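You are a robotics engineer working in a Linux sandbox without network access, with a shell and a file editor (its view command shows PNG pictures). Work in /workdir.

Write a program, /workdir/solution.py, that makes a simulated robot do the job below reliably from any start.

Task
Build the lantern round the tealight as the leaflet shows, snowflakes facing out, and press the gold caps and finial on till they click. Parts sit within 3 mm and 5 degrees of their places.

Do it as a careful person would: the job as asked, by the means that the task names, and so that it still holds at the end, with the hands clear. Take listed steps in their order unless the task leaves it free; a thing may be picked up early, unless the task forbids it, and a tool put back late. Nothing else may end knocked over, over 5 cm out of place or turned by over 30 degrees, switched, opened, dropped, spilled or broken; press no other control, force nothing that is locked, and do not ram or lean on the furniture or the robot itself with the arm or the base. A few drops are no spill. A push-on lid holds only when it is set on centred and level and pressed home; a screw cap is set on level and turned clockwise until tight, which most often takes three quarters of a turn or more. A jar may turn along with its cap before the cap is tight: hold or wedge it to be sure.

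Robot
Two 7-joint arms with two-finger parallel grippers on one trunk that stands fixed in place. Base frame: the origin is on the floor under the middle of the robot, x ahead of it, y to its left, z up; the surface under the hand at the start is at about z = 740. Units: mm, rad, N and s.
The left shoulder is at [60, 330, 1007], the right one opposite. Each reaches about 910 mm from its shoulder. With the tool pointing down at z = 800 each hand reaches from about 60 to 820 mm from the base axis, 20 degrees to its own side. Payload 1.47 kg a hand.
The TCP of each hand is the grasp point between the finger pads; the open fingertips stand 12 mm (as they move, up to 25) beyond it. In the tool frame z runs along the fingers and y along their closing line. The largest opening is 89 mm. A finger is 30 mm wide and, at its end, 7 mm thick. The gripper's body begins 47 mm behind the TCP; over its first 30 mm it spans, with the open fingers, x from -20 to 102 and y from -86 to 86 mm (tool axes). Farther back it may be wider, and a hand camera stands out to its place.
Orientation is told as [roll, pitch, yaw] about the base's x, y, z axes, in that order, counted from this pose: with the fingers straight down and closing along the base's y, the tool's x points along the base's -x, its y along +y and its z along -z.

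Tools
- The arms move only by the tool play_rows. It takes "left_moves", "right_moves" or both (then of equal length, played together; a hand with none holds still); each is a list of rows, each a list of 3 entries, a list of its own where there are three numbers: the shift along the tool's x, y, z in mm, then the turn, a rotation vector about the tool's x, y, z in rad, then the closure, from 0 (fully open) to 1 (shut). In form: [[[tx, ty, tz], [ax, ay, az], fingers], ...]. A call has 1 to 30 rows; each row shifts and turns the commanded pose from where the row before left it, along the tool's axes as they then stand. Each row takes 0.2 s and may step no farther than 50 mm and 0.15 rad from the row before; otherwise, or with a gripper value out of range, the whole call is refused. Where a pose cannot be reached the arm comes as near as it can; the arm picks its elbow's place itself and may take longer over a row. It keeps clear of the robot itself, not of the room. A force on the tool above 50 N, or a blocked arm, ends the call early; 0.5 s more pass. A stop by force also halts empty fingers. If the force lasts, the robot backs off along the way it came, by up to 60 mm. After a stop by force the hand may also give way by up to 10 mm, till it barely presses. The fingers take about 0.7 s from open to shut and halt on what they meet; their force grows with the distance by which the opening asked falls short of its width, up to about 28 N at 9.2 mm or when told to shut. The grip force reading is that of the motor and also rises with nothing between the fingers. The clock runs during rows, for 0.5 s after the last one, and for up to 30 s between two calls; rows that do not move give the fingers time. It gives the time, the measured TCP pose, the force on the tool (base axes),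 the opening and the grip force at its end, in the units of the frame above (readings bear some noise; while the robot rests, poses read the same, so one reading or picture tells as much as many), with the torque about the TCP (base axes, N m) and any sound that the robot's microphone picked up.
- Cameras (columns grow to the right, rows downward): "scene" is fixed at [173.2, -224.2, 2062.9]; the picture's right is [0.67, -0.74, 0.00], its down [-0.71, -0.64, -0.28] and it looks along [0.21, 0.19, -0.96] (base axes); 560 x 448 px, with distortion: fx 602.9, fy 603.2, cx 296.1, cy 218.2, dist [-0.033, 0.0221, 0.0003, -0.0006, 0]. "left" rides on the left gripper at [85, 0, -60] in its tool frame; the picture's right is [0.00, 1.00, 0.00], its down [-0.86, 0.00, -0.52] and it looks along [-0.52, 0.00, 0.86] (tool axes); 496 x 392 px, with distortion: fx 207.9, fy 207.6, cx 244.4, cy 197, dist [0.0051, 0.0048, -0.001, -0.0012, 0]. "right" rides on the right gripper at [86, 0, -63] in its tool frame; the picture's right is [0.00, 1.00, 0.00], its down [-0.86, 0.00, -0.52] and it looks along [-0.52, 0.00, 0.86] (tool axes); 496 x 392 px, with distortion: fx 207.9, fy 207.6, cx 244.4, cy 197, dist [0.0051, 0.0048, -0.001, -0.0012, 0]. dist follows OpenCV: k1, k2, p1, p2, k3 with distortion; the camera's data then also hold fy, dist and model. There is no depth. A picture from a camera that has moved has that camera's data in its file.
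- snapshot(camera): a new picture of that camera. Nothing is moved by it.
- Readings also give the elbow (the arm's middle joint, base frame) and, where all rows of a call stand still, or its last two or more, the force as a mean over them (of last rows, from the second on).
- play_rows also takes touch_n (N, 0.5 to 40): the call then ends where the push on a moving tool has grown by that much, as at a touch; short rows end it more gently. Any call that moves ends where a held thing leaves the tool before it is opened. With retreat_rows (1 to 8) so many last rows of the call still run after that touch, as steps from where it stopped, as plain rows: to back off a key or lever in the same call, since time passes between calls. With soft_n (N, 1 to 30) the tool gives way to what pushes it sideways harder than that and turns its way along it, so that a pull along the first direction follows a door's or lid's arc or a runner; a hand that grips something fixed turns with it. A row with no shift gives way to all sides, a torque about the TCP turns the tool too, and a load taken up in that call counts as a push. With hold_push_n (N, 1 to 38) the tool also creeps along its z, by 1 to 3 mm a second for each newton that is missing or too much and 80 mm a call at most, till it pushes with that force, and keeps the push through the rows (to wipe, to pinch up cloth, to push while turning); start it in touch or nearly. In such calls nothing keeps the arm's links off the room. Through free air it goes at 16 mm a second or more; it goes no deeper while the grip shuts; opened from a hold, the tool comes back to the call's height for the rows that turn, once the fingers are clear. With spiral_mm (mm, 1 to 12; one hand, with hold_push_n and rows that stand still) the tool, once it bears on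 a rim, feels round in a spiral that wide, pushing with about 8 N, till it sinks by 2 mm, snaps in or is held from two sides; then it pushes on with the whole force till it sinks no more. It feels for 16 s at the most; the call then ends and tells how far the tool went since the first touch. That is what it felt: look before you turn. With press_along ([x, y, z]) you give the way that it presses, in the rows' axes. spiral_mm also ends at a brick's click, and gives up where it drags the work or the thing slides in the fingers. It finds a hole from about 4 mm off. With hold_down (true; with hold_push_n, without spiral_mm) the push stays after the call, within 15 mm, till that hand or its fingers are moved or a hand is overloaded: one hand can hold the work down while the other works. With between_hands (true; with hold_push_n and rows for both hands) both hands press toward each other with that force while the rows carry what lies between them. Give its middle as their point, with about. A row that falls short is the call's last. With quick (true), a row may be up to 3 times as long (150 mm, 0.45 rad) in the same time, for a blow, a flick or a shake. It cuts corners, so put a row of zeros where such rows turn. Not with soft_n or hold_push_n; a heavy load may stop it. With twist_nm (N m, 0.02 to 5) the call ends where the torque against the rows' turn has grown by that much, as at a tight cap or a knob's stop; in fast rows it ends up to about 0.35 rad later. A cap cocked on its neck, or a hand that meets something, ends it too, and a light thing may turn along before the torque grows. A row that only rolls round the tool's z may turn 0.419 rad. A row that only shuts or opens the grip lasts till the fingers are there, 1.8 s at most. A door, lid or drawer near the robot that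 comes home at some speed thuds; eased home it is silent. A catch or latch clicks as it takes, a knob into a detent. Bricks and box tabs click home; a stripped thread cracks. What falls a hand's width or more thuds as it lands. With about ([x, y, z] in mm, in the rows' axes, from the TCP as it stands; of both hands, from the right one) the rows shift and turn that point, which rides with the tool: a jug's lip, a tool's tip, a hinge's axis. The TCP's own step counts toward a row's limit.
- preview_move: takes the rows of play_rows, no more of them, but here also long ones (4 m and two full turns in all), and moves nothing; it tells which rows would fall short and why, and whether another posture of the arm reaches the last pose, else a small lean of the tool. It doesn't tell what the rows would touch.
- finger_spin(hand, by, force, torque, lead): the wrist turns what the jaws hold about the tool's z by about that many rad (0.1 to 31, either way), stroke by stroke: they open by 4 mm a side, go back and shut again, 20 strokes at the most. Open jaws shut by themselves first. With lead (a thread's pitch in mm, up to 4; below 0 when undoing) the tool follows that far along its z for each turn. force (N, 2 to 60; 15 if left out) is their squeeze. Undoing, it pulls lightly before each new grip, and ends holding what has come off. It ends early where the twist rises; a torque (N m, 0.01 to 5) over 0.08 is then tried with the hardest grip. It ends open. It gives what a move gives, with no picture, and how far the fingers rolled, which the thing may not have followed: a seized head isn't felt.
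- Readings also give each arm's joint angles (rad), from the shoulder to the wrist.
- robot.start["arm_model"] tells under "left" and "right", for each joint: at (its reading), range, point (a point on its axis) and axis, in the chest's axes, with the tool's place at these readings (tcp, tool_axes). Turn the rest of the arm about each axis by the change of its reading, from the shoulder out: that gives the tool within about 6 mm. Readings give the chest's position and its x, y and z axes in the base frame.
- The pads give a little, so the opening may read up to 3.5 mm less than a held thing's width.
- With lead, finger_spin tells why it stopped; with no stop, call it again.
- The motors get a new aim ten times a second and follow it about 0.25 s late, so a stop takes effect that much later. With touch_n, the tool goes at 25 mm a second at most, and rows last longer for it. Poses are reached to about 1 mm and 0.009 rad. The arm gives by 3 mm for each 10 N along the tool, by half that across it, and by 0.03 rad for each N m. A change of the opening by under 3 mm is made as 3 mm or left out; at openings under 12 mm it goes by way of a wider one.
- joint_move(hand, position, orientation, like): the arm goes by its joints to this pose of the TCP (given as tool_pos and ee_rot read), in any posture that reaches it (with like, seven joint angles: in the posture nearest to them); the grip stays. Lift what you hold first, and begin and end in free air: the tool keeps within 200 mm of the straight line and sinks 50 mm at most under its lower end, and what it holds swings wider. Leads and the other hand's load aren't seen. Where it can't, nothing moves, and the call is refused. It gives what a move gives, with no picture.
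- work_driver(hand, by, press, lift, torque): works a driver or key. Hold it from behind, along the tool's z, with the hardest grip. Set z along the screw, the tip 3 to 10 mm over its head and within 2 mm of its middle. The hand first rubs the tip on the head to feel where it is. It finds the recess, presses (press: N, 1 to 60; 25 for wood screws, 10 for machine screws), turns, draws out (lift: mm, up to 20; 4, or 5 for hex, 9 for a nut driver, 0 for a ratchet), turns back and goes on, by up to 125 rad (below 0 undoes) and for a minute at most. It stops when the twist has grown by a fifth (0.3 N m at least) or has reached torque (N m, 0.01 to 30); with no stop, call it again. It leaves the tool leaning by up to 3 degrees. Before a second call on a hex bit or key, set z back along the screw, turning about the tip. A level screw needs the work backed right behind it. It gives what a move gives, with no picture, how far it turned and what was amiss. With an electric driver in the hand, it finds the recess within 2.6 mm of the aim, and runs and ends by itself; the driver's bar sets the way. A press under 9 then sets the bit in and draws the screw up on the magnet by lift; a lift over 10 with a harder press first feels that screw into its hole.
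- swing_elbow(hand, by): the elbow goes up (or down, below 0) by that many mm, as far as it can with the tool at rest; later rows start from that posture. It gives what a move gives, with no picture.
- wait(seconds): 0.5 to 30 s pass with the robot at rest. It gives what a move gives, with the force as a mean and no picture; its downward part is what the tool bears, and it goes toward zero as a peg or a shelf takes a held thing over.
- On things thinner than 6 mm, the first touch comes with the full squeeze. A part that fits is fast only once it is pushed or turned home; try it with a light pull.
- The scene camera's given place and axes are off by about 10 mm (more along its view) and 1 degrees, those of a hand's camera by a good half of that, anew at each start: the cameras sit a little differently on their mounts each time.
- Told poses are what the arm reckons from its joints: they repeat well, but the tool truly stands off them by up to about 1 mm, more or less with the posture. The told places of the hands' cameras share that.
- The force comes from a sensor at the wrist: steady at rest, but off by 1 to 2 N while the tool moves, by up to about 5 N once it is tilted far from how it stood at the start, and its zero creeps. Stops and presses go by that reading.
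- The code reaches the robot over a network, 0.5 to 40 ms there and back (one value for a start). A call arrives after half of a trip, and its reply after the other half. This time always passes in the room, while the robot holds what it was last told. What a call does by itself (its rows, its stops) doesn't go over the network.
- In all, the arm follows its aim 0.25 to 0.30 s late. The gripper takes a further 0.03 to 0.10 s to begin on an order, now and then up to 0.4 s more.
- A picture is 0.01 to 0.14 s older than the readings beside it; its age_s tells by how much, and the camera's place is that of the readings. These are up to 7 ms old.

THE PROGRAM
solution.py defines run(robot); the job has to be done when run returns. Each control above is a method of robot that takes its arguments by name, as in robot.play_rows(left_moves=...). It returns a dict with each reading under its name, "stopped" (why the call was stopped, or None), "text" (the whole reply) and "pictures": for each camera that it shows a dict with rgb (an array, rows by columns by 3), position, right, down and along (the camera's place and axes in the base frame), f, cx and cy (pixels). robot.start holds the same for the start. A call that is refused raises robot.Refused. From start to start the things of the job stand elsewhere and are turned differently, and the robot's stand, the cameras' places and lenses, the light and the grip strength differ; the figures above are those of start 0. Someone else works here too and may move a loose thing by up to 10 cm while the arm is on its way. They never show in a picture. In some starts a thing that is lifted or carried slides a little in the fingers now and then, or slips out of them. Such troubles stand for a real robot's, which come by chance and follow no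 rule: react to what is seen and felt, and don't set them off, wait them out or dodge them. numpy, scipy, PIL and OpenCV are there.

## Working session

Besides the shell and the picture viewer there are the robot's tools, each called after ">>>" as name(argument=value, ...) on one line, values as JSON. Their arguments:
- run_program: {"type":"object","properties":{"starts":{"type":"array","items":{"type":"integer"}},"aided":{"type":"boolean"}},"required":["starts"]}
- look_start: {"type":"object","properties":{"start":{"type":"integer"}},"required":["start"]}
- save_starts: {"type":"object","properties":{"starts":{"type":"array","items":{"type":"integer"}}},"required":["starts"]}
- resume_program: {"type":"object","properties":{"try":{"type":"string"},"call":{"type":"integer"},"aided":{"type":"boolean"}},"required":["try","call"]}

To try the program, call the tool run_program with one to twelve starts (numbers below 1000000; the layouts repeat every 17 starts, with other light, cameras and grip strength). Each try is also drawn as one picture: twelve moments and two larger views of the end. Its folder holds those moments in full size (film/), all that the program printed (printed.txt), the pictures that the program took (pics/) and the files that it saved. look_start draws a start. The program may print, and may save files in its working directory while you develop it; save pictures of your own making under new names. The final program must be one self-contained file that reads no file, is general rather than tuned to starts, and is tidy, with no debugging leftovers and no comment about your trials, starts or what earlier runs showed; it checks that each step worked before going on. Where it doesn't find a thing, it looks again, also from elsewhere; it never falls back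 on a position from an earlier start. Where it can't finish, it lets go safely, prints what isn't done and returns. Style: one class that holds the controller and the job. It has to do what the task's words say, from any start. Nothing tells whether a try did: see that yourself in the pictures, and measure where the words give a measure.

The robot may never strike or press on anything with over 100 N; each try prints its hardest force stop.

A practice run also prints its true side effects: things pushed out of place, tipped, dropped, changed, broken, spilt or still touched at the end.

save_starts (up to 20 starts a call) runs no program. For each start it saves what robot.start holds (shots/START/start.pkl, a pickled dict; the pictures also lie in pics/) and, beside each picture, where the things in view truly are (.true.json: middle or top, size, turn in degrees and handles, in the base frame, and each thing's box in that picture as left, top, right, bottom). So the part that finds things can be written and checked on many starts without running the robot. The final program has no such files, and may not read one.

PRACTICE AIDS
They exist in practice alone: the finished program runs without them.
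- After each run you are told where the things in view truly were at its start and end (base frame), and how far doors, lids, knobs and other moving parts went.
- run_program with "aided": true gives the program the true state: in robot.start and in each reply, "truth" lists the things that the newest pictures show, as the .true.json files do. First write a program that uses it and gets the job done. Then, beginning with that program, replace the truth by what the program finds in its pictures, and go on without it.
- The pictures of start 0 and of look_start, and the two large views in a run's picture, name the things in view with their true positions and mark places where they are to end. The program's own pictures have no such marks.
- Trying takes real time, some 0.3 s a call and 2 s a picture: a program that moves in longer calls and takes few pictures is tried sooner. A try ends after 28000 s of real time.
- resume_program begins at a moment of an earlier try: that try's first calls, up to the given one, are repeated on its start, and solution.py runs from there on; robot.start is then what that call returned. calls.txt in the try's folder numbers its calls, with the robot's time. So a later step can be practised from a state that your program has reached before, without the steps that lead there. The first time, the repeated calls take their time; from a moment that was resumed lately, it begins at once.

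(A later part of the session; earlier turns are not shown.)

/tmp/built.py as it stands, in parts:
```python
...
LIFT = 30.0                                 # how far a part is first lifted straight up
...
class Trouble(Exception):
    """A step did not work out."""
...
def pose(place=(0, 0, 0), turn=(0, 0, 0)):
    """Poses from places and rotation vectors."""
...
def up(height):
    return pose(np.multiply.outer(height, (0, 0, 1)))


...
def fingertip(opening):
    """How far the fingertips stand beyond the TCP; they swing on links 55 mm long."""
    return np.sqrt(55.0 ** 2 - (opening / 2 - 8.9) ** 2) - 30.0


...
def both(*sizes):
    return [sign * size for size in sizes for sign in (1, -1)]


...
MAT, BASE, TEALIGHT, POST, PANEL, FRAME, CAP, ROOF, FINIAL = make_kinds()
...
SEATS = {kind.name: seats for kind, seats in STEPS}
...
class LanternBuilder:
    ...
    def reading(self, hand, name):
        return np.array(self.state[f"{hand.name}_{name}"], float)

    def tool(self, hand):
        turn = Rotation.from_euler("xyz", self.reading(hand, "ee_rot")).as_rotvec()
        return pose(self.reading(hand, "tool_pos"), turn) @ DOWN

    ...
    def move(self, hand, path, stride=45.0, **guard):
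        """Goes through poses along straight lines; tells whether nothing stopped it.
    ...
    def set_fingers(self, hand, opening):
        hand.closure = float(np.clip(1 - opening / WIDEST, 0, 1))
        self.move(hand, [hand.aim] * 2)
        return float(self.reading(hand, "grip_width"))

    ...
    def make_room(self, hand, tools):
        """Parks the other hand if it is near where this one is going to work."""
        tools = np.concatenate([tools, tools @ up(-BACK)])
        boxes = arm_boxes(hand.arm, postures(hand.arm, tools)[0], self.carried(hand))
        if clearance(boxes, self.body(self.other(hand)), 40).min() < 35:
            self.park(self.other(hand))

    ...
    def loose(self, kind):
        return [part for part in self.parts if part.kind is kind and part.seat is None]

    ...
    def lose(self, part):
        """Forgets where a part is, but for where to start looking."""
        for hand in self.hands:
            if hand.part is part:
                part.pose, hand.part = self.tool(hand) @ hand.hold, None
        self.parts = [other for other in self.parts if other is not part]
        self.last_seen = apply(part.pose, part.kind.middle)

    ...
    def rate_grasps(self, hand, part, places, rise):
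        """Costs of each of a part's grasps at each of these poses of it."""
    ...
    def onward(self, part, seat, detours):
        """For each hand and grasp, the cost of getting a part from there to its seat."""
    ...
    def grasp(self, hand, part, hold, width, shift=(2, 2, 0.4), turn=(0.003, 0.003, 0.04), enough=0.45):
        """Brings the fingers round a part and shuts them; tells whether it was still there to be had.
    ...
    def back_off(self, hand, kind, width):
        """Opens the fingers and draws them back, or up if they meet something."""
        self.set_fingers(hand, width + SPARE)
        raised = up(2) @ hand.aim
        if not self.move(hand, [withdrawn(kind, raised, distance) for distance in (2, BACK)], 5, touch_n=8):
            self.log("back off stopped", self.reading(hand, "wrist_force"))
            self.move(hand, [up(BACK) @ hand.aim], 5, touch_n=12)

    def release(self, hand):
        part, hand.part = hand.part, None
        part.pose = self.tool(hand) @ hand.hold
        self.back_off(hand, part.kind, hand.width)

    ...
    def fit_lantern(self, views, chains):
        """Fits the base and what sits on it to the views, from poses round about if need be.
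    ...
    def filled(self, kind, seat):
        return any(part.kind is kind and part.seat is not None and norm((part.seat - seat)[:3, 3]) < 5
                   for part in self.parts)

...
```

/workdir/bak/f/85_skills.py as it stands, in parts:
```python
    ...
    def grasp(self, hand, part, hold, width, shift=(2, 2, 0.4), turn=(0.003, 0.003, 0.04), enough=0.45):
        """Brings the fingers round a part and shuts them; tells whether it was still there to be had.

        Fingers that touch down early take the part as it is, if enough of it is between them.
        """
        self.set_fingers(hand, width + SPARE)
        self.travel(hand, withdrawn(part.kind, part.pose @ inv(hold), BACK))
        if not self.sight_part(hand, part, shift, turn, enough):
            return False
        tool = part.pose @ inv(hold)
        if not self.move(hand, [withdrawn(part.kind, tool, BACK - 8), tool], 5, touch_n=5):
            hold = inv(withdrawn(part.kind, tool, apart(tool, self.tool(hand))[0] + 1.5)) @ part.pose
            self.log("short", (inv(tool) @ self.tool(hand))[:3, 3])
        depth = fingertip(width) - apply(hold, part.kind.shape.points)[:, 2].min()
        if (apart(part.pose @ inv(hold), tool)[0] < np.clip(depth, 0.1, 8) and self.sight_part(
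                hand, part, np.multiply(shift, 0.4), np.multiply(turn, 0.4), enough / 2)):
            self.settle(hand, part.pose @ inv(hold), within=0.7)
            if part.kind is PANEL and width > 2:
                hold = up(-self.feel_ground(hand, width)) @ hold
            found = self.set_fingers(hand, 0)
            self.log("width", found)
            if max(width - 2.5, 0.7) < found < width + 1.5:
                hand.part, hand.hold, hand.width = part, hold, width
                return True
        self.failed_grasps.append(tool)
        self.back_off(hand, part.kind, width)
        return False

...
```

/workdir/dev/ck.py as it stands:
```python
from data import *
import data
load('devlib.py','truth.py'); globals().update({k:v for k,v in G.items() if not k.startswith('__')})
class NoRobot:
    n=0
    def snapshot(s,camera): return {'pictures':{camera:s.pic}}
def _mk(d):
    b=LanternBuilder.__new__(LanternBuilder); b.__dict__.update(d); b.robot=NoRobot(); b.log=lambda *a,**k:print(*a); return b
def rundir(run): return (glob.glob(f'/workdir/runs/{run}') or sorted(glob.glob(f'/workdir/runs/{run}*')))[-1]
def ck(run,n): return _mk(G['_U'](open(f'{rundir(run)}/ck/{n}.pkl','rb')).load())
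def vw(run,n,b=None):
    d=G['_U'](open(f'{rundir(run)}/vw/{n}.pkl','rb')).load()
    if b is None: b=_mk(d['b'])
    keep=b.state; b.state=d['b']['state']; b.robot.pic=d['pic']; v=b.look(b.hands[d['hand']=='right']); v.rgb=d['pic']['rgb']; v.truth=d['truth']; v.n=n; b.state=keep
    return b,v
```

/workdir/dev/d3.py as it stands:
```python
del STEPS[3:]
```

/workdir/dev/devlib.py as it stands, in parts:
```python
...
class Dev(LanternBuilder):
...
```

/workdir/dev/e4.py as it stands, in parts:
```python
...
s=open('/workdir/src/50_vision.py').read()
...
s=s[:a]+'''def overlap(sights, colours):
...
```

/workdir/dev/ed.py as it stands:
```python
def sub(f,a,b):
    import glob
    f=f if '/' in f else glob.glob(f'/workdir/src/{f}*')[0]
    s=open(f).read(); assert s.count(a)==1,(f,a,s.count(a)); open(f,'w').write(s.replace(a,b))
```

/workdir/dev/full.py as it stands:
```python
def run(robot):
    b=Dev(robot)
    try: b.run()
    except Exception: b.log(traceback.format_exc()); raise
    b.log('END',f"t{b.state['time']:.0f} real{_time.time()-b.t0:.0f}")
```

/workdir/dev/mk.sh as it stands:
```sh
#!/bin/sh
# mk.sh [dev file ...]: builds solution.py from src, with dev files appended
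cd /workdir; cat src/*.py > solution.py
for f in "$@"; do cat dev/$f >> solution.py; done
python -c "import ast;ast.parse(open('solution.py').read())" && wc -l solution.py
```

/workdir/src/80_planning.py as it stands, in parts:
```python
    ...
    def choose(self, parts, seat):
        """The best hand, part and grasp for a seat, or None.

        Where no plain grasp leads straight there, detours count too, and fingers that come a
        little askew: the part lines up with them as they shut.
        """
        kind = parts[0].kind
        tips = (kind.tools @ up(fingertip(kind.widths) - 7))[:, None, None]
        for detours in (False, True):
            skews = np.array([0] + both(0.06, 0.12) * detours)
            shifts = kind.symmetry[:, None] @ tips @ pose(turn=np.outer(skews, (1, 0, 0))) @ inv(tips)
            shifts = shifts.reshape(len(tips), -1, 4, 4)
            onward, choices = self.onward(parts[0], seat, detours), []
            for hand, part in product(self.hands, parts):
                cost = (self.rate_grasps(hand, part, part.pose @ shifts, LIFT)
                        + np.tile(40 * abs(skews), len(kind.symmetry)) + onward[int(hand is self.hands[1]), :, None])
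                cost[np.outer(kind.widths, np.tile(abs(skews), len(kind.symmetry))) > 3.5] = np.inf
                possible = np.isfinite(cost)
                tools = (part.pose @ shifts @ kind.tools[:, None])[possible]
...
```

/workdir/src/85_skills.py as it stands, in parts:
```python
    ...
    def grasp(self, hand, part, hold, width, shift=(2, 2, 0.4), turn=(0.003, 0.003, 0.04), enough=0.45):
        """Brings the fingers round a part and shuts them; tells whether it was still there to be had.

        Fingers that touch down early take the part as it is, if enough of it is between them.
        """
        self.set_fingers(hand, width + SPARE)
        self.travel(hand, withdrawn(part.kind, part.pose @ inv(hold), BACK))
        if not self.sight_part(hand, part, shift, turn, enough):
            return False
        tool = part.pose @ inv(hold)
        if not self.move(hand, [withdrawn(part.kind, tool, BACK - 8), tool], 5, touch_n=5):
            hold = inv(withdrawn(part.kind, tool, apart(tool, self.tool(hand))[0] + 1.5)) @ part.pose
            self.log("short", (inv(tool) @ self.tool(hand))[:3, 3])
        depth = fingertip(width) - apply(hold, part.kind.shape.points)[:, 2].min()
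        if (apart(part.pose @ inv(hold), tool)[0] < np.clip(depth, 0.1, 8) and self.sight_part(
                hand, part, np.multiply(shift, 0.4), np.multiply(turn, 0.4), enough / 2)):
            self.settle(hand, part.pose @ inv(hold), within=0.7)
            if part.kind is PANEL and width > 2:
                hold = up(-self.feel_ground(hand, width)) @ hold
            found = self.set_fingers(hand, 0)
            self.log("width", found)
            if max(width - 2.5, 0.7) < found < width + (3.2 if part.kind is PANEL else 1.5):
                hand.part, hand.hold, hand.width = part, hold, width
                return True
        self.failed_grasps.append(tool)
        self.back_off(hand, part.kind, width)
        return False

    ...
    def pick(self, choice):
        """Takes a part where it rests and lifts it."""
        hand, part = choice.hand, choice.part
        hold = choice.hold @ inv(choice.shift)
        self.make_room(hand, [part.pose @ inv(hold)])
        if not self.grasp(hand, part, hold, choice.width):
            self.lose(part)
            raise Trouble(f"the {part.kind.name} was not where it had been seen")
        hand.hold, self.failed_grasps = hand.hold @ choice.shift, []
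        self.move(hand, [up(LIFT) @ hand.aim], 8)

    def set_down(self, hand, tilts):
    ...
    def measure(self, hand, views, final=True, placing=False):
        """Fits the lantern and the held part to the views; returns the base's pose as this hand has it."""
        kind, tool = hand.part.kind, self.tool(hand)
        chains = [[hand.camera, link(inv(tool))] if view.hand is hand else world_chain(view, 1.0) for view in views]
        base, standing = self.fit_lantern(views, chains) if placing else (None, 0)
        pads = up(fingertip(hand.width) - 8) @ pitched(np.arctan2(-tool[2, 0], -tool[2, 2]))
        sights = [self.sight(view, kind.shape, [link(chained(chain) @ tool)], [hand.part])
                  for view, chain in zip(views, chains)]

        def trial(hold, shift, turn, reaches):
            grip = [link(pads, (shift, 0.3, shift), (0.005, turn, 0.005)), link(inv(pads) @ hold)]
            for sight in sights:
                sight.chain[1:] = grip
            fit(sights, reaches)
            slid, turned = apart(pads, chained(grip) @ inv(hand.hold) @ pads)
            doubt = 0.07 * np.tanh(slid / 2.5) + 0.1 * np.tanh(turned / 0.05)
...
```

```bash
cd /workdir/runs/039_start69; cut -c1-230 trace.txt | head -40; cat log.txt | cut -c1-140 | tail -12; ls film
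```

```text
308 t606.1 play_rows left 19 {} [289.4, 439.9, 1090.2] F[-0.2, 0.6, -0.7] w16.1  
309 t607.0 play_rows right 2 {} [673.8, -225.3, 916.9] F[0.3, -0.4, -0.3] w16.1  
310 t611.6 play_rows right 20 {} [771.6, -45.0, 885.2] F[0.1, -0.2, -0.4] w16.1  
311 snap right
312 t614.4 play_rows right 11 {'touch_n': 5} [776.3, -16.7, 847.0] F[0.0, -0.4, -0.3] w16.1  
313 snap right
314 t615.6 play_rows right 2 {} [773.9, -16.7, 845.8] F[-1.4, 0.4, -0.3] w3.9  
315 t617.0 play_rows right 4 {} [771.2, -17.5, 861.4] F[1.5, 1.7, -14.3] w3.1  
316 t620.6 play_rows right 15 {} [633.6, -179.0, 980.4] F[0.0, 0.2, -0.4] w2.1  
317 t626.4 play_rows left 26 {} [498.3, -139.8, 952.8] F[0.0, 0.3, -0.9] w16.1  
318 snap right
319 snap left
320 t645.0 play_rows right 6 {} [648.6, -169.6, 998.0] F[0.2, -0.4, -0.6] w2.1  
321 t646.8 play_rows right 6 {'touch_n': 3.5} [649.2, -167.2, 982.4] F[0.2, -0.3, -0.3] w2.1  
322 t647.5 play_rows right 1 {} [648.3, -167.5, 982.8] F[0.1, -0.5, -0.3] w2.1  
323 t648.3 play_rows right 1 {} [648.4, -167.6, 982.9] F[0.0, -0.5, -0.4] w2.1  
324 t649.0 play_rows right 1 {} [648.8, -168.7, 982.7] F[0.1, -0.2, -0.6] w2.1  
325 t649.8 play_rows right 1 {} [649.0, -168.4, 983.5] F[0.3, -0.4, -0.4] w2.1  
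326 t652.3 play_rows right 10 {'touch_n': 3.5} [649.2, -168.2, 973.8] F[0.1, -0.1, -0.4] w2.1  
327 t656.4 play_rows right 18 {'touch_n': 7} [649.1, -167.5, 886.1] F[0.2, -0.3, -0.2] w2.1  
328 t658.8 play_rows right 9 {'touch_n': 4} [648.6, -167.6, 877.9] F[0.3, -0.3, -0.5] w2.1  
329 t659.9 play_rows right 2 {} [648.6, -167.6, 877.9] F[0.2, -0.2, -0.4] w16.1  
330 t662.7 play_rows right 11 {'touch_n': 8} [649.5, -162.1, 929.0] F[0.0, -0.3, -0.3] w16.1  
331 t664.5 play_rows right 6 {} [644.6, -137.8, 960.6] F[0.2, -0.3, -0.2] w16.1  
332 snap right
333 t667.9 play_rows right 14 {} [689.6, -178.6, 974.2] F[0.2, -0.4, -0.3] w16.1  
334 snap right
335 t671.3 play_rows right 14 {} [639.8, -171.6, 964.0] F[0.2, -0.3, -0.3] w16.1  
336 snap right
337 t695.6 play_rows left 27 {} [289.9, 439.2, 1092.2] F[-0.4, 0.1, -0.7] w16.1  
338 t699.0 play_rows right 14 {} [289.6, -439.5, 1090.2] F[0.2, -0.3, -0.1] w16.1  
313 sight panel right 0.84 69 0.15
314 width 3.90
319 lantern 0.15 [ 1.3 -0.3 -0.3] -22
319 lantern 0.17 [-0.  -0.2 -0.6] -4
319 lantern 0.21 [-0.5 -0.3  0.6] -7
319 measure 2 0.46 0.97 SLID grip [13.1  6.9] 726
326 entered [ 0.8  0.3 -6.8] [ 0.1 -0.1 -0.4]
328 seated -2.73 [ 0.3 -0.3 -0.5] [0.2 0.9]
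330 == CK panel t663 real114
336 lantern 0.16 [-1.1 -0.1  0.1] -14
336 lantern 0.21 [ 0.3 -1.1  0.3] -11
338 END t699 real169
00_0s.png
01_29s.png
02_60s.png
03_88s.png
04_129s.png
05_167s.png
06_220s.png
07_277s.png
08_346s.png
09_433s.png
10_576s.png
11_699s.png
```

View /workdir/runs/039_start69/film.png

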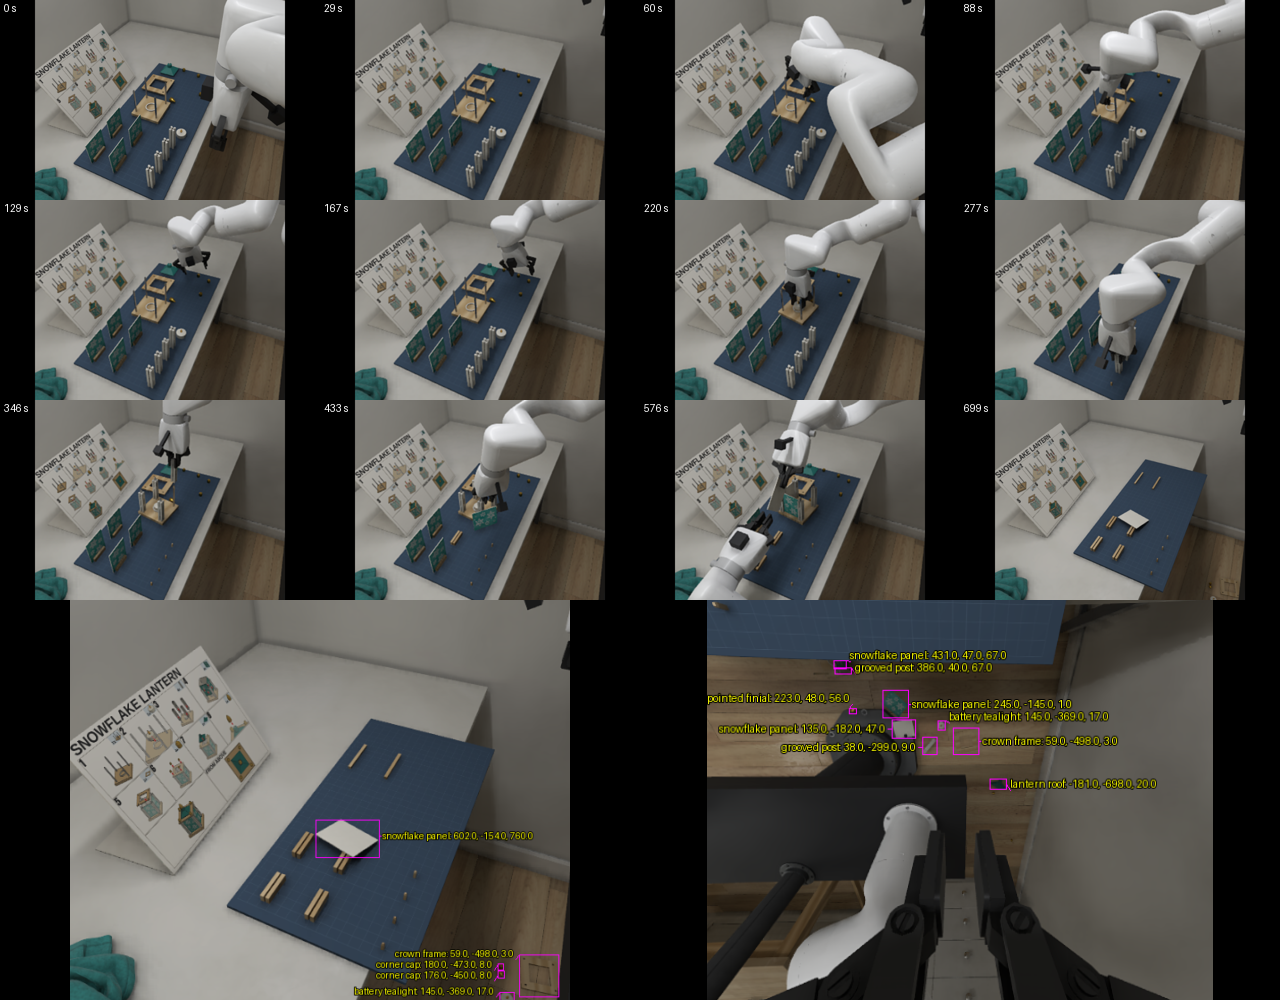

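```bash
cd /workdir/runs
echo "moved things:"; grep -H "not where it had been seen" 0{2,3}*/log.txt | grep -v GAVE | awk -F'[:/ ]' '{print $1, $3, $6}' | awk '{c[$1" "$3]++; if(!f[$1" "$3]) f[$1" "$3]=$2} END{for(k in c) print k, "x"c[k], "at", f[k]}' | sort | tr '\n' ';'
echo; echo "lantern shares before a measure:"; cat 03[2-8]*/log.txt | awk '$2=="lantern"{s=$3} $2=="measure"&&s!=""{print s; s=""}' | sort -n | awk '{a[NR]=$1} END{print NR, a[1],a[2],a[3],a[5],a[10],a[20],a[int(NR/2)]}'
echo "pull at lifts:"; cat 03[2-8]*/trace.txt | grep -E "play_rows (left|right) 4 \{\}" | sed 's/.*F\[//; s/\].*//' | awk -F, '{print $3}' | sort -n | awk '{a[NR]=$1} END{print NR, a[1],a[2],a[3],a[4],a[5],a[10],a[20],a[int(NR/2)]}'
grep -h "choice panel" 037_start77/log.txt 037_start69/log.txt | cut -c1-90 | head -12
```

```text
moved things:
020_start16 post x1 at 108;021_start2 tealight x5 at 82;021_start6 cap x1 at 346;021_start8 tealight x5 at 100;021_start9 tealight x5 at 101;023_start1 finial x1 at 519;023_start8 cap x5 at 346;024_start30 cap x1 at 371;025_start5 post x3 at 261;026_start3 tealight x1 at 130;026_start4 cap x1 at 601;026_start4 roof x1 at 695;027_start34 cap x7 at 446;027_start34 panel x1 at 245;027_start39 crown x1 at 297;027_start39 finial x1 at 460;027_start40 crown x4 at 313;027_start40 post x1 at 186;027_start42 tealight x1 at 137;030_start40 crown x5 at 348;032_start46 panel x1 at 871;033_start47 panel x2 at 256;034_start56 crown x1 at 292;034_start66 cap x2 at 408;037_start69 panel x5 at 317;037_start71 tealight x1 at 109;
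lantern shares before a measure:
252 0.31 0.35 0.41 0.44 0.62 0.69 0.79
pull at lifts:
340 -1.6 -1.6 -1.5 -1.4 -1.4 -1.2 -0.9 -0.3
312 choice panel left 10.38 [689.2 156.7 748.9] z [ 0.  0. -1.] detour
359 choice panel left 23.88 [758.2 163.7 749. ] z [ 0.3 -0.  -1. ] detour
396 choice panel right 1.31 [689.1  41.5 749.1] z [ 0.   0.2 -1. ] 
419 choice panel left 6.46 [779.3 157.  748.3] z [ 0.  -0.6 -0.8] 
439 choice panel left 7.42 [780.   42.1 748.7] z [ 0.1 -0.6 -0.8] detour
203 choice panel right 2.33 [689.6  -9.6 748.9] z [ 0. -0. -1.] 
231 choice panel right 12.19 [ 588.5 -155.4  787.1] z [ 0.6  0.7 -0.4] detour
254 choice panel right 3.79 [688.9 106.5 748.4] z [ 0.   0.4 -0.9] 
273 choice panel left 14.10 [779.1 106.2 748.4] z [ 0.1 -0.6 -0.8] detour
307 choice panel right 8.63 [780.1  -8.7 748.3] z [ 0.1  0.6 -0.8] detour
325 choice panel left 10.23 [778.4  -9.3 748.2] z [ 0.1 -0.6 -0.8] detour
346 choice panel left 10.21 [776.2  -9.1 747.9] z [ 0.1 -0.6 -0.8] detour
```

```bash
cd /workdir/runs; for f in 03[2-8]*/log.txt; do awk -v f=${f%/log.txt} '$2=="lantern"{s=$3;n=$1} $2=="choice"{k=$3} $2=="measure"&&s!=""{if(s<0.62) print f,n,k,s,$3; s=""}' $f; done; cd ../dev; cat > dbg3.py <<'EOF'
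from ck import *
import time
np.set_printoptions(precision=1,suppress=True,linewidth=200)
for run,n in (('037_start69',307),('037_start69',254),('037_start77',419)):
  try: b=ck(run,n)
  except Exception as e: print(e); continue
  seat=[s for s in sorted(SEATS['panel'],key=lambda s:-(b.base.pose@s)[0,3]) if not b.filled(PANEL,s)][0]
  on=b.onward(b.loose(PANEL)[0],seat,True)
  for p in b.loose(PANEL):
    for i,h in enumerate(b.hands):
        c=b.rate_grasps(h,p,p.pose@PANEL.symmetry,LIFT); t=c+on[i][:,None]; g,s=np.unravel_index(t.argmin(),t.shape)
        print(run,n,p.pose[:3,3],h.name,np.isfinite(c).sum(),c.min().round(1),t.min().round(1),(p.pose@PANEL.symmetry[s]@PANEL.tools[g])[:3,2])
EOF
python dbg3.py
```

```text
034_start57 497 finial 0.53 1
034_start58 469 cap 0.61 1
034_start65 523 finial 0.41 1
034_start65 530 finial 0.44 1
036_start53 538 finial 0.42 1
036_start53 540 finial 0.31 1
036_start53 542 finial 0.56 1
036_start53 544 finial 0.35 1
037_start69 307 [780.1  -8.7 748.3] left 8 4.2 24.0 [ 0.9 -0.  -0.5]
037_start69 307 [780.1  -8.7 748.3] right 8 4.6 26.9 [ 0.9 -0.  -0.5]
037_start69 254 [780.1  -8.7 748.3] left 2 4.3 25.4 [ 0.9 -0.  -0.5]
037_start69 254 [780.1  -8.7 748.3] right 2 4.5 27.5 [ 0.9 -0.  -0.5]
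037_start69 254 [779.1 106.2 748.4] left 6 3.8 14.7 [-0.  -0.7 -0.7]
037_start69 254 [779.1 106.2 748.4] right 0 inf inf [ 0. -0. -1.]
037_start69 254 [688.9 106.5 748.4] left 66 0.4 9.7 [ 0. -0. -1.]
037_start69 254 [688.9 106.5 748.4] right 37 0.1 3.8 [ 0.   0.4 -0.9]
037_start77 419 [780.   42.1 748.7] left 7 5.4 25.0 [ 0.9  0.  -0.5]
037_start77 419 [780.   42.1 748.7] right 8 3.5 25.7 [ 0.9  0.  -0.5]
037_start77 419 [779.3 157.  748.3] left 18 3.3 6.5 [ 0.  -0.6 -0.8]
037_start77 419 [779.3 157.  748.3] right 9 2.3 24.9 [ 0.9  0.  -0.5]
```

```bash
cd /workdir/runs; for d in *_start{1,18,35,52,9,26,43,11,28,45}; do [ -f $d/log.txt ] && grep -H -A4 "choice panel.*\[7[78]" $d/log.txt | grep "choice\|width\|TROUBLE" | sed 's/.log.txt[:-]/ /' | cut -c1-105; done | grep -v "^01" | head -70; sed -n 439,446p 037_start77/trace.txt | cut -c1-120
```

```text
021_start1 233 choice panel right 28.95 [779.6  -8.8 747.2] z [ 0.1  0.7 -0.7] detour
021_start1 240 width 2.40
021_start1 275 choice panel left 6.45 [779.2 106.5 747.3] z [ 0.1 -0.6 -0.8] detour
021_start1 281 width 2.40
023_start1 276 choice panel right 28.99 [779.6  -8.8 747.1] z [ 0.1  0.6 -0.8] detour
023_start1 284 width 2.40
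023_start1 356 choice panel left 6.00 [779.2 106.6 747.4] z [ 0.1 -0.6 -0.8] detour
023_start1 363 width 2.40
023_start9 293 choice panel left 5.44 [777.7 155.7 747.1] z [ 0.  -0.6 -0.8] 
023_start9 300 width 1.90
023_start9 373 choice panel left 7.19 [779.   41.6 747. ] z [ 0.1 -0.6 -0.8] detour
023_start9 379 width 2.20
024_start26 285 choice panel left 5.83 [778.4 155.5 747.3] z [ 0.  -0.6 -0.8] 
024_start26 291 width 2.10
024_start26 294 TROUBLE the panel slipped out of the fingers
027_start43 258 choice panel left 6.15 [778.4 154.9 747.5] z [ 0.  -0.6 -0.8] 
027_start43 264 width 2.00
027_start43 282 choice panel left 7.18 [779.5  40.6 747.5] z [ 0.1 -0.6 -0.8] detour
027_start43 289 width 2.40
027_start45 279 choice panel left 4.22 [778.3 204.7 748.1] z [ 0.1 -0.4 -0.9] detour
027_start45 285 width 2.50
027_start45 299 choice panel left 5.74 [779.4  90.5 747.5] z [ 0.1 -0.6 -0.8] detour
027_start45 305 width 2.50
439 t896.0 play_rows left 11 {'touch_n': 8} [637.1, -167.2, 906.5] F[0.2, 0.5, -0.6] w16.1  
440 t897.5 play_rows left 2 {} [637.2, -167.3, 906.3] F[0.2, 0.5, -0.4] w16.1  
441 t902.5 play_rows left 22 {} [775.5, 79.0, 885.8] F[0.5, 0.4, -0.7] w16.1  
442 snap left
443 t905.4 play_rows left 11 {'touch_n': 5} [777.5, 50.2, 846.6] F[0.6, 0.4, -0.5] w16.1  
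444 snap left
445 t906.4 play_rows left 1 {} [777.3, 50.7, 846.6] F[0.3, 0.1, 0.0] w16.1  
446 t907.8 play_rows left 2 {} [776.3, 51.3, 846.3] F[2.2, 0.5, -0.8] w2.3  
```

```bash
cd /workdir/dev; cat > dbg3.py <<'EOF'
from ck import *
import time
np.set_printoptions(precision=2,suppress=True,linewidth=200)
for run,n in (('037_start69',307),('037_start69',273),('037_start69',254),('037_start77',419)):
  b=ck(run,n); kind=PANEL
  seat=[s for s in sorted(SEATS['panel'],key=lambda s:-(b.base.pose@s)[0,3]) if not b.filled(PANEL,s)][0]
  on=b.onward(b.loose(PANEL)[0],seat,True)
  tips = (kind.tools @ up(fingertip(kind.widths) - 7))[:, None, None]
  for p in b.loose(PANEL):
    if p.pose[0,3]<750: continue
    for i,h in enumerate(b.hands):
      out=[]
      for sk in (0,0.03,0.045,0.06,0.09,0.12):
        shifts = kind.symmetry[:, None] @ tips @ pose(turn=np.outer(both(sk), (1, 0, 0))) @ inv(tips)
        shifts = shifts.reshape(len(tips), -1, 4, 4)
        c=b.rate_grasps(h,p,p.pose@shifts,LIFT); t=c+on[i][:,None]; t[kind.widths>2]=np.inf; g,s=np.unravel_index(t.argmin(),t.shape)
        out.append(f'{sk}: {np.isfinite(c[kind.widths<3]).sum()} {t.min():.1f} ({(p.pose@shifts[g,s]@kind.tools[g])[1,2]:.1f})')
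      print(n,p.pose[:2,3],h.name,' | '.join(out))
EOF
python dbg3.py
```

```text
307 [780.08  -8.71] left 0: 0 inf (-0.0) | 0.03: 6 15.3 (-0.9) | 0.045: 10 14.4 (-0.7) | 0.06: 12 13.6 (-0.7) | 0.09: 19 12.3 (-0.7) | 0.12: 23 4.6 (-0.6)
307 [780.08  -8.71] right 0: 0 inf (-0.0) | 0.03: 2 17.6 (0.7) | 0.045: 3 16.8 (0.7) | 0.06: 6 16.5 (0.7) | 0.09: 7 5.1 (0.6) | 0.12: 9 3.8 (0.6)
273 [780.08  -8.71] left 0: 0 inf (-0.0) | 0.03: 0 inf (-0.0) | 0.045: 0 inf (-0.0) | 0.06: 0 inf (-0.0) | 0.09: 2 13.6 (-0.6) | 0.12: 4 12.4 (-0.6)
273 [780.08  -8.71] right 0: 0 inf (-0.0) | 0.03: 2 24.3 (0.7) | 0.045: 3 23.6 (0.7) | 0.06: 5 23.3 (0.7) | 0.09: 6 22.1 (0.6) | 0.12: 7 21.0 (0.6)
273 [779.12 106.2 ] left 0: 12 14.6 (-0.7) | 0.03: 20 12.9 (-0.7) | 0.045: 24 12.3 (-0.7) | 0.06: 26 11.7 (-0.6) | 0.09: 34 10.9 (-0.6) | 0.12: 36 10.3 (-0.4)
273 [779.12 106.2 ] right 0: 0 inf (-0.0) | 0.03: 0 inf (-0.0) | 0.045: 0 inf (-0.0) | 0.06: 0 inf (-0.0) | 0.09: 0 inf (-0.0) | 0.12: 0 inf (-0.0)
254 [780.08  -8.71] left 0: 0 inf (-0.0) | 0.03: 0 inf (-0.0) | 0.045: 0 inf (-0.0) | 0.06: 0 inf (-0.0) | 0.09: 2 13.7 (-0.6) | 0.12: 4 12.5 (-0.6)
254 [780.08  -8.71] right 0: 0 inf (-0.0) | 0.03: 2 17.0 (0.7) | 0.045: 2 16.4 (0.7) | 0.06: 5 16.0 (0.7) | 0.09: 6 7.6 (0.6) | 0.12: 8 6.3 (0.6)
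254 [779.12 106.2 ] left 0: 12 14.7 (-0.7) | 0.03: 20 13.0 (-0.7) | 0.045: 24 12.4 (-0.7) | 0.06: 26 11.8 (-0.6) | 0.09: 34 11.0 (-0.6) | 0.12: 36 10.6 (-0.4)
254 [779.12 106.2 ] right 0: 0 inf (-0.0) | 0.03: 0 inf (-0.0) | 0.045: 0 inf (-0.0) | 0.06: 0 inf (-0.0) | 0.09: 0 inf (-0.0) | 0.12: 0 inf (-0.0)
419 [779.98  42.11] left 0: 0 inf (0.0) | 0.03: 1 14.8 (-0.6) | 0.045: 3 6.5 (-0.6) | 0.06: 4 5.4 (-0.6) | 0.09: 7 4.1 (-0.6) | 0.12: 9 3.4 (-0.6)
419 [779.98  42.11] right 0: 0 inf (0.0) | 0.03: 0 inf (0.0) | 0.045: 0 inf (0.0) | 0.06: 0 inf (0.0) | 0.09: 4 17.2 (0.7) | 0.12: 8 16.2 (0.7)
419 [779.32 157.04] left 0: 24 6.5 (-0.6) | 0.03: 28 4.6 (-0.6) | 0.045: 32 4.0 (-0.6) | 0.06: 36 3.4 (-0.6) | 0.09: 42 3.2 (-0.6) | 0.12: 44 3.2 (-0.6)
419 [779.32 157.04] right 0: 0 inf (-0.0) | 0.03: 0 inf (0.0) | 0.045: 0 inf (0.0) | 0.06: 0 inf (0.0) | 0.09: 0 inf (0.0) | 0.12: 0 inf (0.0)
```

```bash
cd /workdir/dev; cat > e.py <<'EOF'
from ed import sub
sub('85','''found < width + (3.2 if part.kind is PANEL else 1.5):''','''found < width + 1.5:''')
sub('80','''            skews = np.array([0] + both(0.06, 0.12) * detours)
''','''            skews = np.array([0] + both(1, 2) * detours) * (0.03 if kind in (POST, PANEL) else 0.06)
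''')
sub('80','''        little askew: the part lines up with them as they shut.
''','''        little askew: the part lines up with them as they shut, as far as its stand lets it.
''')
sub('85','''        """Takes a part where it rests and lifts it."""''','''        """Takes a part where it rests and lifts it, unless it holds fast: the mat under it lies loose."""''')
sub('85','''        hand.hold, self.failed_grasps = hand.hold @ choice.shift, []
        self.move(hand, [up(LIFT) @ hand.aim], 8)
''','''        tool, hand.hold = hand.aim, hand.hold @ choice.shift
        if not self.move(hand, [up(LIFT) @ tool], 3, touch_n=7):
            self.move(hand, [tool], 3)
            self.release(hand)
            self.failed_grasps.append(tool)
            self.lose(part)
            raise Trouble(f"the {part.kind.name} holds fast where it rests")
        self.failed_grasps = []
''')
sub('85','''        base, standing = self.fit_lantern(views, chains) if placing else (None, 0)
''','''        base, standing = self.fit_lantern(views, chains) if placing else (None, 0)
        if placing and final and standing < (0.15 if kind is FINIAL else 0.3):
            raise Trouble("the lantern is not where it stood")
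''')
EOF
python e.py; cd ..; sh dev/mk.sh devlib.py full.py d3.py; cat dev/resume.txt
```

```text
2248 solution.py
/workdir/runs/037_start69/ck/307.pkl
```

>>> resume_program(try="037_start69", call=307)

```text
start 69: the program ran to its end; ended at 788 s after 94 calls; force stops 0; side effects: none; picture: runs/040_start69/film.png
truly, at the start (base frame, mm): battery tealight middle [545.0, -97.0, 765.0], turned 72.0 degrees; grooved post middle [555.0, 130.0, 798.0], turned -90.0 degrees; snowflake panel middle [689.0, 105.0, 798.0], turned -90.0 degrees; grooved post middle [555.0, 75.0, 798.0], turned -90.0 degrees; snowflake panel middle [689.0, -10.0, 798.0], turned -90.0 degrees; grooved post middle [555.0, 20.0, 798.0], turned -90.0 degrees; snowflake panel middle [779.0, 105.0, 798.0], turned -90.0 degrees; grooved post middle [555.0, -35.0, 798.0], turned -90.0 degrees; snowflake panel middle [779.0, -10.0, 798.0], turned -90.0 degrees; crown frame middle [755.0, -330.0, 759.0], turned -90.0 degrees; lantern roof middle [755.0, -460.0, 774.0], turned -90.0 degrees; corner cap middle [689.0, -493.0, 756.0], turned 81.0 degrees; corner cap middle [605.0, -477.0, 756.0], turned -43.0 degrees; corner cap middle [550.0, -346.0, 756.0], turned 66.0 degrees; corner cap middle [545.0, -455.0, 756.0], turned -90.0 degrees; pointed finial middle [648.0, -254.0, 758.0], turned 160.0 degrees
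truly, at the end (base frame, mm): grooved post middle [733.0, -141.0, 815.0], turned 171.0 degrees; snowflake panel middle [686.0, -134.0, 815.0], turned 171.0 degrees; grooved post middle [719.0, -232.0, 815.0], turned -99.0 degrees; snowflake panel middle [726.0, -187.0, 815.0], turned 81.0 degrees; grooved post middle [642.0, -127.0, 815.0], turned -97.0 degrees; snowflake panel middle [672.0, -225.0, 815.0], turned 171.0 degrees; grooved post middle [628.0, -218.0, 815.0], turned -97.0 degrees; snowflake panel middle [777.0, -9.0, 798.0], turned -90.0 degrees; crown frame middle [754.0, -329.0, 759.0], turned -90.0 degrees; lantern roof middle [755.0, -459.0, 774.0], turned -90.0 degrees; corner cap middle [689.0, -492.0, 756.0], turned 81.0 degrees; corner cap middle [605.0, -476.0, 756.0], turned -43.0 degrees; corner cap middle [549.0, -346.0, 756.0], turned 67.0 degrees; corner cap middle [545.0, -455.0, 756.0], turned -90.0 degrees
Not finished: the panel holds fast where it rests. Not in place: panel.
```

```bash
cd /workdir; grep -v "identify\|at seat\|found\|green" runs/040_start69/log.txt | cut -c1-120 | head -n 30; sed -n 5,12p runs/040_start69/trace.txt | cut -c1-150; cat > dev/d4.py <<'EOF'
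# forces the jamming skew once, to try the lift guard
_ch=Dev.choose
def _choose(s,parts,seat):
    c=_ch(s,parts,seat)
    if not hasattr(s,'jam'):
        s.jam=1; kind=PANEL; p=parts[0]; h=s.hands[1]
        tips=(kind.tools@up(fingertip(kind.widths)-7))[:,None,None]
        sh=(kind.symmetry[:,None]@tips@pose(turn=np.outer(both(0.12),(1,0,0)))@inv(tips)).reshape(len(tips),-1,4,4)
        t=s.rate_grasps(h,p,p.pose@sh,LIFT)+s.onward(p,seat,True)[1][:,None]; g,k=np.unravel_index(t.argmin(),t.shape)
        c=Record(cost=0,hand=h,part=p,shift=sh[g,k],hold=inv(kind.tools[g]),width=2.9)
    return c
Dev.choose=_choose
EOF
sh dev/mk.sh devlib.py full.py d3.py d4.py
```

```text
307 == CK panel t601 real0
307 == CK panel t601 real0
307 == CK panel t601 real0
307 choice panel left 16.02 [780.1  -8.7 748.3] z [ 0.1 -0.7 -0.7] detour
310 sight panel left 0.77 95 1.44
312 sight panel left 0.89 78 0.28
313 width 2.30
317 TROUBLE the panel holds fast where it rests
326 choice panel left 15.75 [778.3  -8.9 748.1] z [ 0.  -0.9 -0.5] detour
330 sight panel left 0.78 97 0.66
332 sight panel left 0.81 77 0.20
333 width 2.10
337 TROUBLE the panel holds fast where it rests
346 choice panel left 18.05 [778.2 -10.  748.2] z [ 0.1 -0.9 -0.5] detour
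350 sight panel left 0.90 97 0.69
352 sight panel left 0.73 98 0.28
353 width 2.90
357 TROUBLE the panel holds fast where it rests
367 choice panel left 18.53 [776.5 -10.1 748. ] z [ 0.1 -0.7 -0.7] detour
371 sight panel left 0.86 77 1.06
373 sight panel left 0.48 67 0.19
375 width 2.90
379 TROUBLE the panel holds fast where it rests
389 choice panel left 18.85 [775.   -9.2 748. ] z [ 0.1 -0.7 -0.7] detour
393 sight panel left 0.59 95 0.48
395 sight panel left 0.29 78 1.09
396 width 2.90
400 TROUBLE the panel holds fast where it rests
401 END t788 real210
312 snap left
313 t609.0 play_rows left 2 {} [775.6, 14.8, 843.1] F[1.1, -0.8, -0.4] w2.3  
314 t610.3 play_rows left 11 {'touch_n': 7} [775.4, 14.8, 843.3] F[2.4, -1.4, -0.2] w2.3 stopped in row 4 (left hand): the force on the tool changed b
315 t612.0 play_rows left 1 {} [776.6, 15.0, 843.3] F[-3.0, 0.2, -0.1] w2.3  
316 t614.0 play_rows left 2 {} [778.1, 14.8, 842.6] F[-0.1, 0.4, -0.4] w16.1  
317 t616.7 play_rows left 11 {'touch_n': 8} [774.3, 52.2, 878.8] F[0.1, 0.0, -0.5] w16.1  
318 t621.1 play_rows left 19 {} [289.6, 438.5, 1090.5] F[-0.1, 0.3, -0.4] w16.1  
319 t623.5 play_rows right 9 {} [699.1, 24.6, 936.9] F[0.1, -0.2, -0.2] w16.1  
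2260 solution.py
```

>>> resume_program(try="037_start69", call=307)

```text
start 69: the program ran to its end; ended at 939 s after 191 calls; force stops 0; side effects: none; picture: runs/041_start69/film.png
truly, at the start (base frame, mm): battery tealight middle [545.0, -97.0, 765.0], turned 72.0 degrees; grooved post middle [555.0, 130.0, 798.0], turned -90.0 degrees; snowflake panel middle [689.0, 105.0, 798.0], turned -90.0 degrees; grooved post middle [555.0, 75.0, 798.0], turned -90.0 degrees; snowflake panel middle [689.0, -10.0, 798.0], turned -90.0 degrees; grooved post middle [555.0, 20.0, 798.0], turned -90.0 degrees; snowflake panel middle [779.0, 105.0, 798.0], turned -90.0 degrees; grooved post middle [555.0, -35.0, 798.0], turned -90.0 degrees; snowflake panel middle [779.0, -10.0, 798.0], turned -90.0 degrees; crown frame middle [755.0, -330.0, 759.0], turned -90.0 degrees; lantern roof middle [755.0, -460.0, 774.0], turned -90.0 degrees; corner cap middle [689.0, -493.0, 756.0], turned 81.0 degrees; corner cap middle [605.0, -477.0, 756.0], turned -43.0 degrees; corner cap middle [550.0, -346.0, 756.0], turned 66.0 degrees; corner cap middle [545.0, -455.0, 756.0], turned -90.0 degrees; pointed finial middle [648.0, -254.0, 758.0], turned 160.0 degrees
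truly, at the end (base frame, mm): battery tealight middle [680.0, -180.0, 782.0], turned 49.0 degrees; grooved post middle [732.0, -141.0, 815.0], turned 171.0 degrees; snowflake panel middle [685.0, -134.0, 815.0], turned 172.0 degrees; grooved post middle [718.0, -232.0, 815.0], turned -99.0 degrees; snowflake panel middle [725.0, -187.0, 815.0], turned 81.0 degrees; grooved post middle [641.0, -127.0, 815.0], turned -98.0 degrees; snowflake panel middle [672.0, -225.0, 815.0], turned 171.0 degrees; grooved post middle [627.0, -218.0, 815.0], turned -98.0 degrees; snowflake panel middle [634.0, -172.0, 815.0], turned 81.0 degrees; crown frame middle [753.0, -328.0, 759.0], turned -90.0 degrees; lantern roof middle [754.0, -458.0, 774.0], turned -90.0 degrees; corner cap middle [689.0, -491.0, 756.0], turned 81.0 degrees; corner cap middle [605.0, -476.0, 756.0], turned -43.0 degrees; corner cap middle [548.0, -346.0, 756.0], turned 67.0 degrees; corner cap middle [544.0, -455.0, 756.0], turned -90.0 degrees; pointed finial middle [647.0, -251.0, 758.0], turned 72.0 degrees
The lantern is built.
```

```bash
cd /workdir; grep -v "identify\|at seat\|found\|green" runs/041_start69/log.txt | cut -c1-120 | head -n 30; sed -n 5,14p runs/041_start69/trace.txt | cut -c1-170
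```

```text
307 == CK panel t601 real0
307 == CK panel t601 real0
307 == CK panel t601 real0
307 choice panel left 16.02 [780.1  -8.7 748.3] z [ 0.1 -0.7 -0.7] detour
311 sight panel right 0.88 77 2.05
313 sight panel right 0.86 69 0.28
315 felt -1.48
316 width 3.90
320 TROUBLE the panel holds fast where it rests
328 choice panel left 15.74 [775.7  -9.2 747.8] z [ 0.  -0.9 -0.5] detour
332 sight panel left 0.57 98 2.01
334 sight panel left 0.60 77 0.31
335 width 2.30
339 TROUBLE the panel holds fast where it rests
349 choice panel left 9.69 [772.6  -7.7 747.9] z [ 0.1 -0.6 -0.8] detour
353 sight panel left 0.62 96 1.97
355 sight panel left 0.41 79 0.40
357 width 2.30
361 TROUBLE the panel holds fast where it rests
371 choice panel right 13.81 [773.4  -7.6 747.9] z [ 0.1  0.6 -0.8] detour
374 sight panel right 0.54 77 0.22
376 sight panel right 0.56 82 2.13
378 width 2.30
382 TROUBLE the panel holds fast where it rests
390 choice panel left 17.41 [775.8  -7.3 748.2] z [ 0.  -0.7 -0.7] detour
394 sight panel left 0.75 96 0.93
396 sight panel left 0.87 78 0.47
398 width 2.10
399 hand over left 0.44 [ 580.2 -259.4  919.4] [-0.  1. -0.]
405 measure 2 0.86 0.89  grip [0.1 1. ] 1
312 t614.6 play_rows right 11 {'touch_n': 5} [776.2, -17.1, 845.7] F[0.1, -0.2, -0.5] w16.1  
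313 snap right
314 t617.3 play_rows right 11 {'touch_n': 3} [776.7, -11.0, 837.7] F[0.0, -0.4, -0.8] w16.1  
315 t618.2 play_rows right 1 {} [775.0, -17.5, 847.0] F[0.2, -0.3, -0.4] w16.1  
316 t619.4 play_rows right 2 {} [773.2, -17.5, 846.9] F[2.5, 0.8, -0.6] w3.9  
317 t620.6 play_rows right 11 {'touch_n': 7} [773.1, -17.9, 847.1] F[9.4, 3.3, -0.4] w2.9 stopped in row 4 (right hand): the force on the tool changed by as much as was a
318 t621.4 play_rows right 1 {} [773.1, -18.0, 847.1] F[9.0, 2.9, -0.4] w2.9  
319 t622.9 play_rows right 2 {} [773.1, -18.1, 847.1] F[0.2, -0.2, -0.5] w16.9  
320 t625.7 play_rows right 11 {'touch_n': 8} [768.3, -46.9, 889.5] F[0.0, -0.2, -0.7] w16.9  
321 t628.5 play_rows right 11 {} [688.2, -8.0, 936.3] F[0.1, -0.3, -0.3] w16.9  
```

```bash
cd /workdir/dev; cat > tlift.py <<'EOF'
def run(robot):
    b=Dev(robot); kind=PANEL; p=b.loose(PANEL)[0]; P0=p.pose.copy()
    seat=[s for s in SEATS['panel'] if not b.filled(PANEL,s)][0]
    tips=(kind.tools@up(fingertip(kind.widths)-7))[:,None,None]
    print(b.hands[0].arm.low,b.hands[0].arm.high)
    for hi,sk in ((0,0.06),(1,0.06),(0,0.03)):
        h=b.hands[hi]; p.pose=P0
        sh=(kind.symmetry[:,None]@tips@pose(turn=np.outer(both(sk),(1,0,0)))@inv(tips)).reshape(len(tips),-1,4,4)
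        t=b.rate_grasps(h,p,p.pose@sh,LIFT)+kind.costs[:,None]; t[kind.widths>2]=np.inf; g,k=np.unravel_index(t.argmin(),t.shape)
        hold=inv(kind.tools[g])@inv(sh[g,k]); b.make_room(h,[p.pose@inv(hold)])
        def show(tag):
            T=b.tool(h); print(tag,T[:3,3].round(1),'err',(T-h.aim)[:3,3].round(1),'ny',round(T[2,1],3),round(T[1,1],3),'F',b.reading(h,'wrist_force'),'M',b.reading(h,'moment'),'w',b.reading(h,'grip_width'),'e',b.reading(h,'joint angles')[2:4])
        ok=b.grasp(h,p,hold,2); print(h.name,sk,ok,(p.pose@inv(hold))[:3,2].round(2)); show('shut')
        if not ok: continue
        T0=h.aim
        for i in range(1,9):
            b.move(h,[up(2*i)@T0]); show(2*i)
            if norm(b.reading(h,'wrist_force'))>11: break
        b.move(h,[T0],2); h.part=None; b.set_fingers(h,16); show('open')
        straight=p.pose@kind.symmetry[k//2]@kind.tools[g]
        b.move(h,[straight],2); b.move(h,[straight]); h.aim=straight; show('straight'); h.aim=b.tool(h)
        b.move(h,[T0],2); b.back_off(h,kind,2)
EOF
sh mk.sh devlib.py tlift.py
```

```text
2264 solution.py
```

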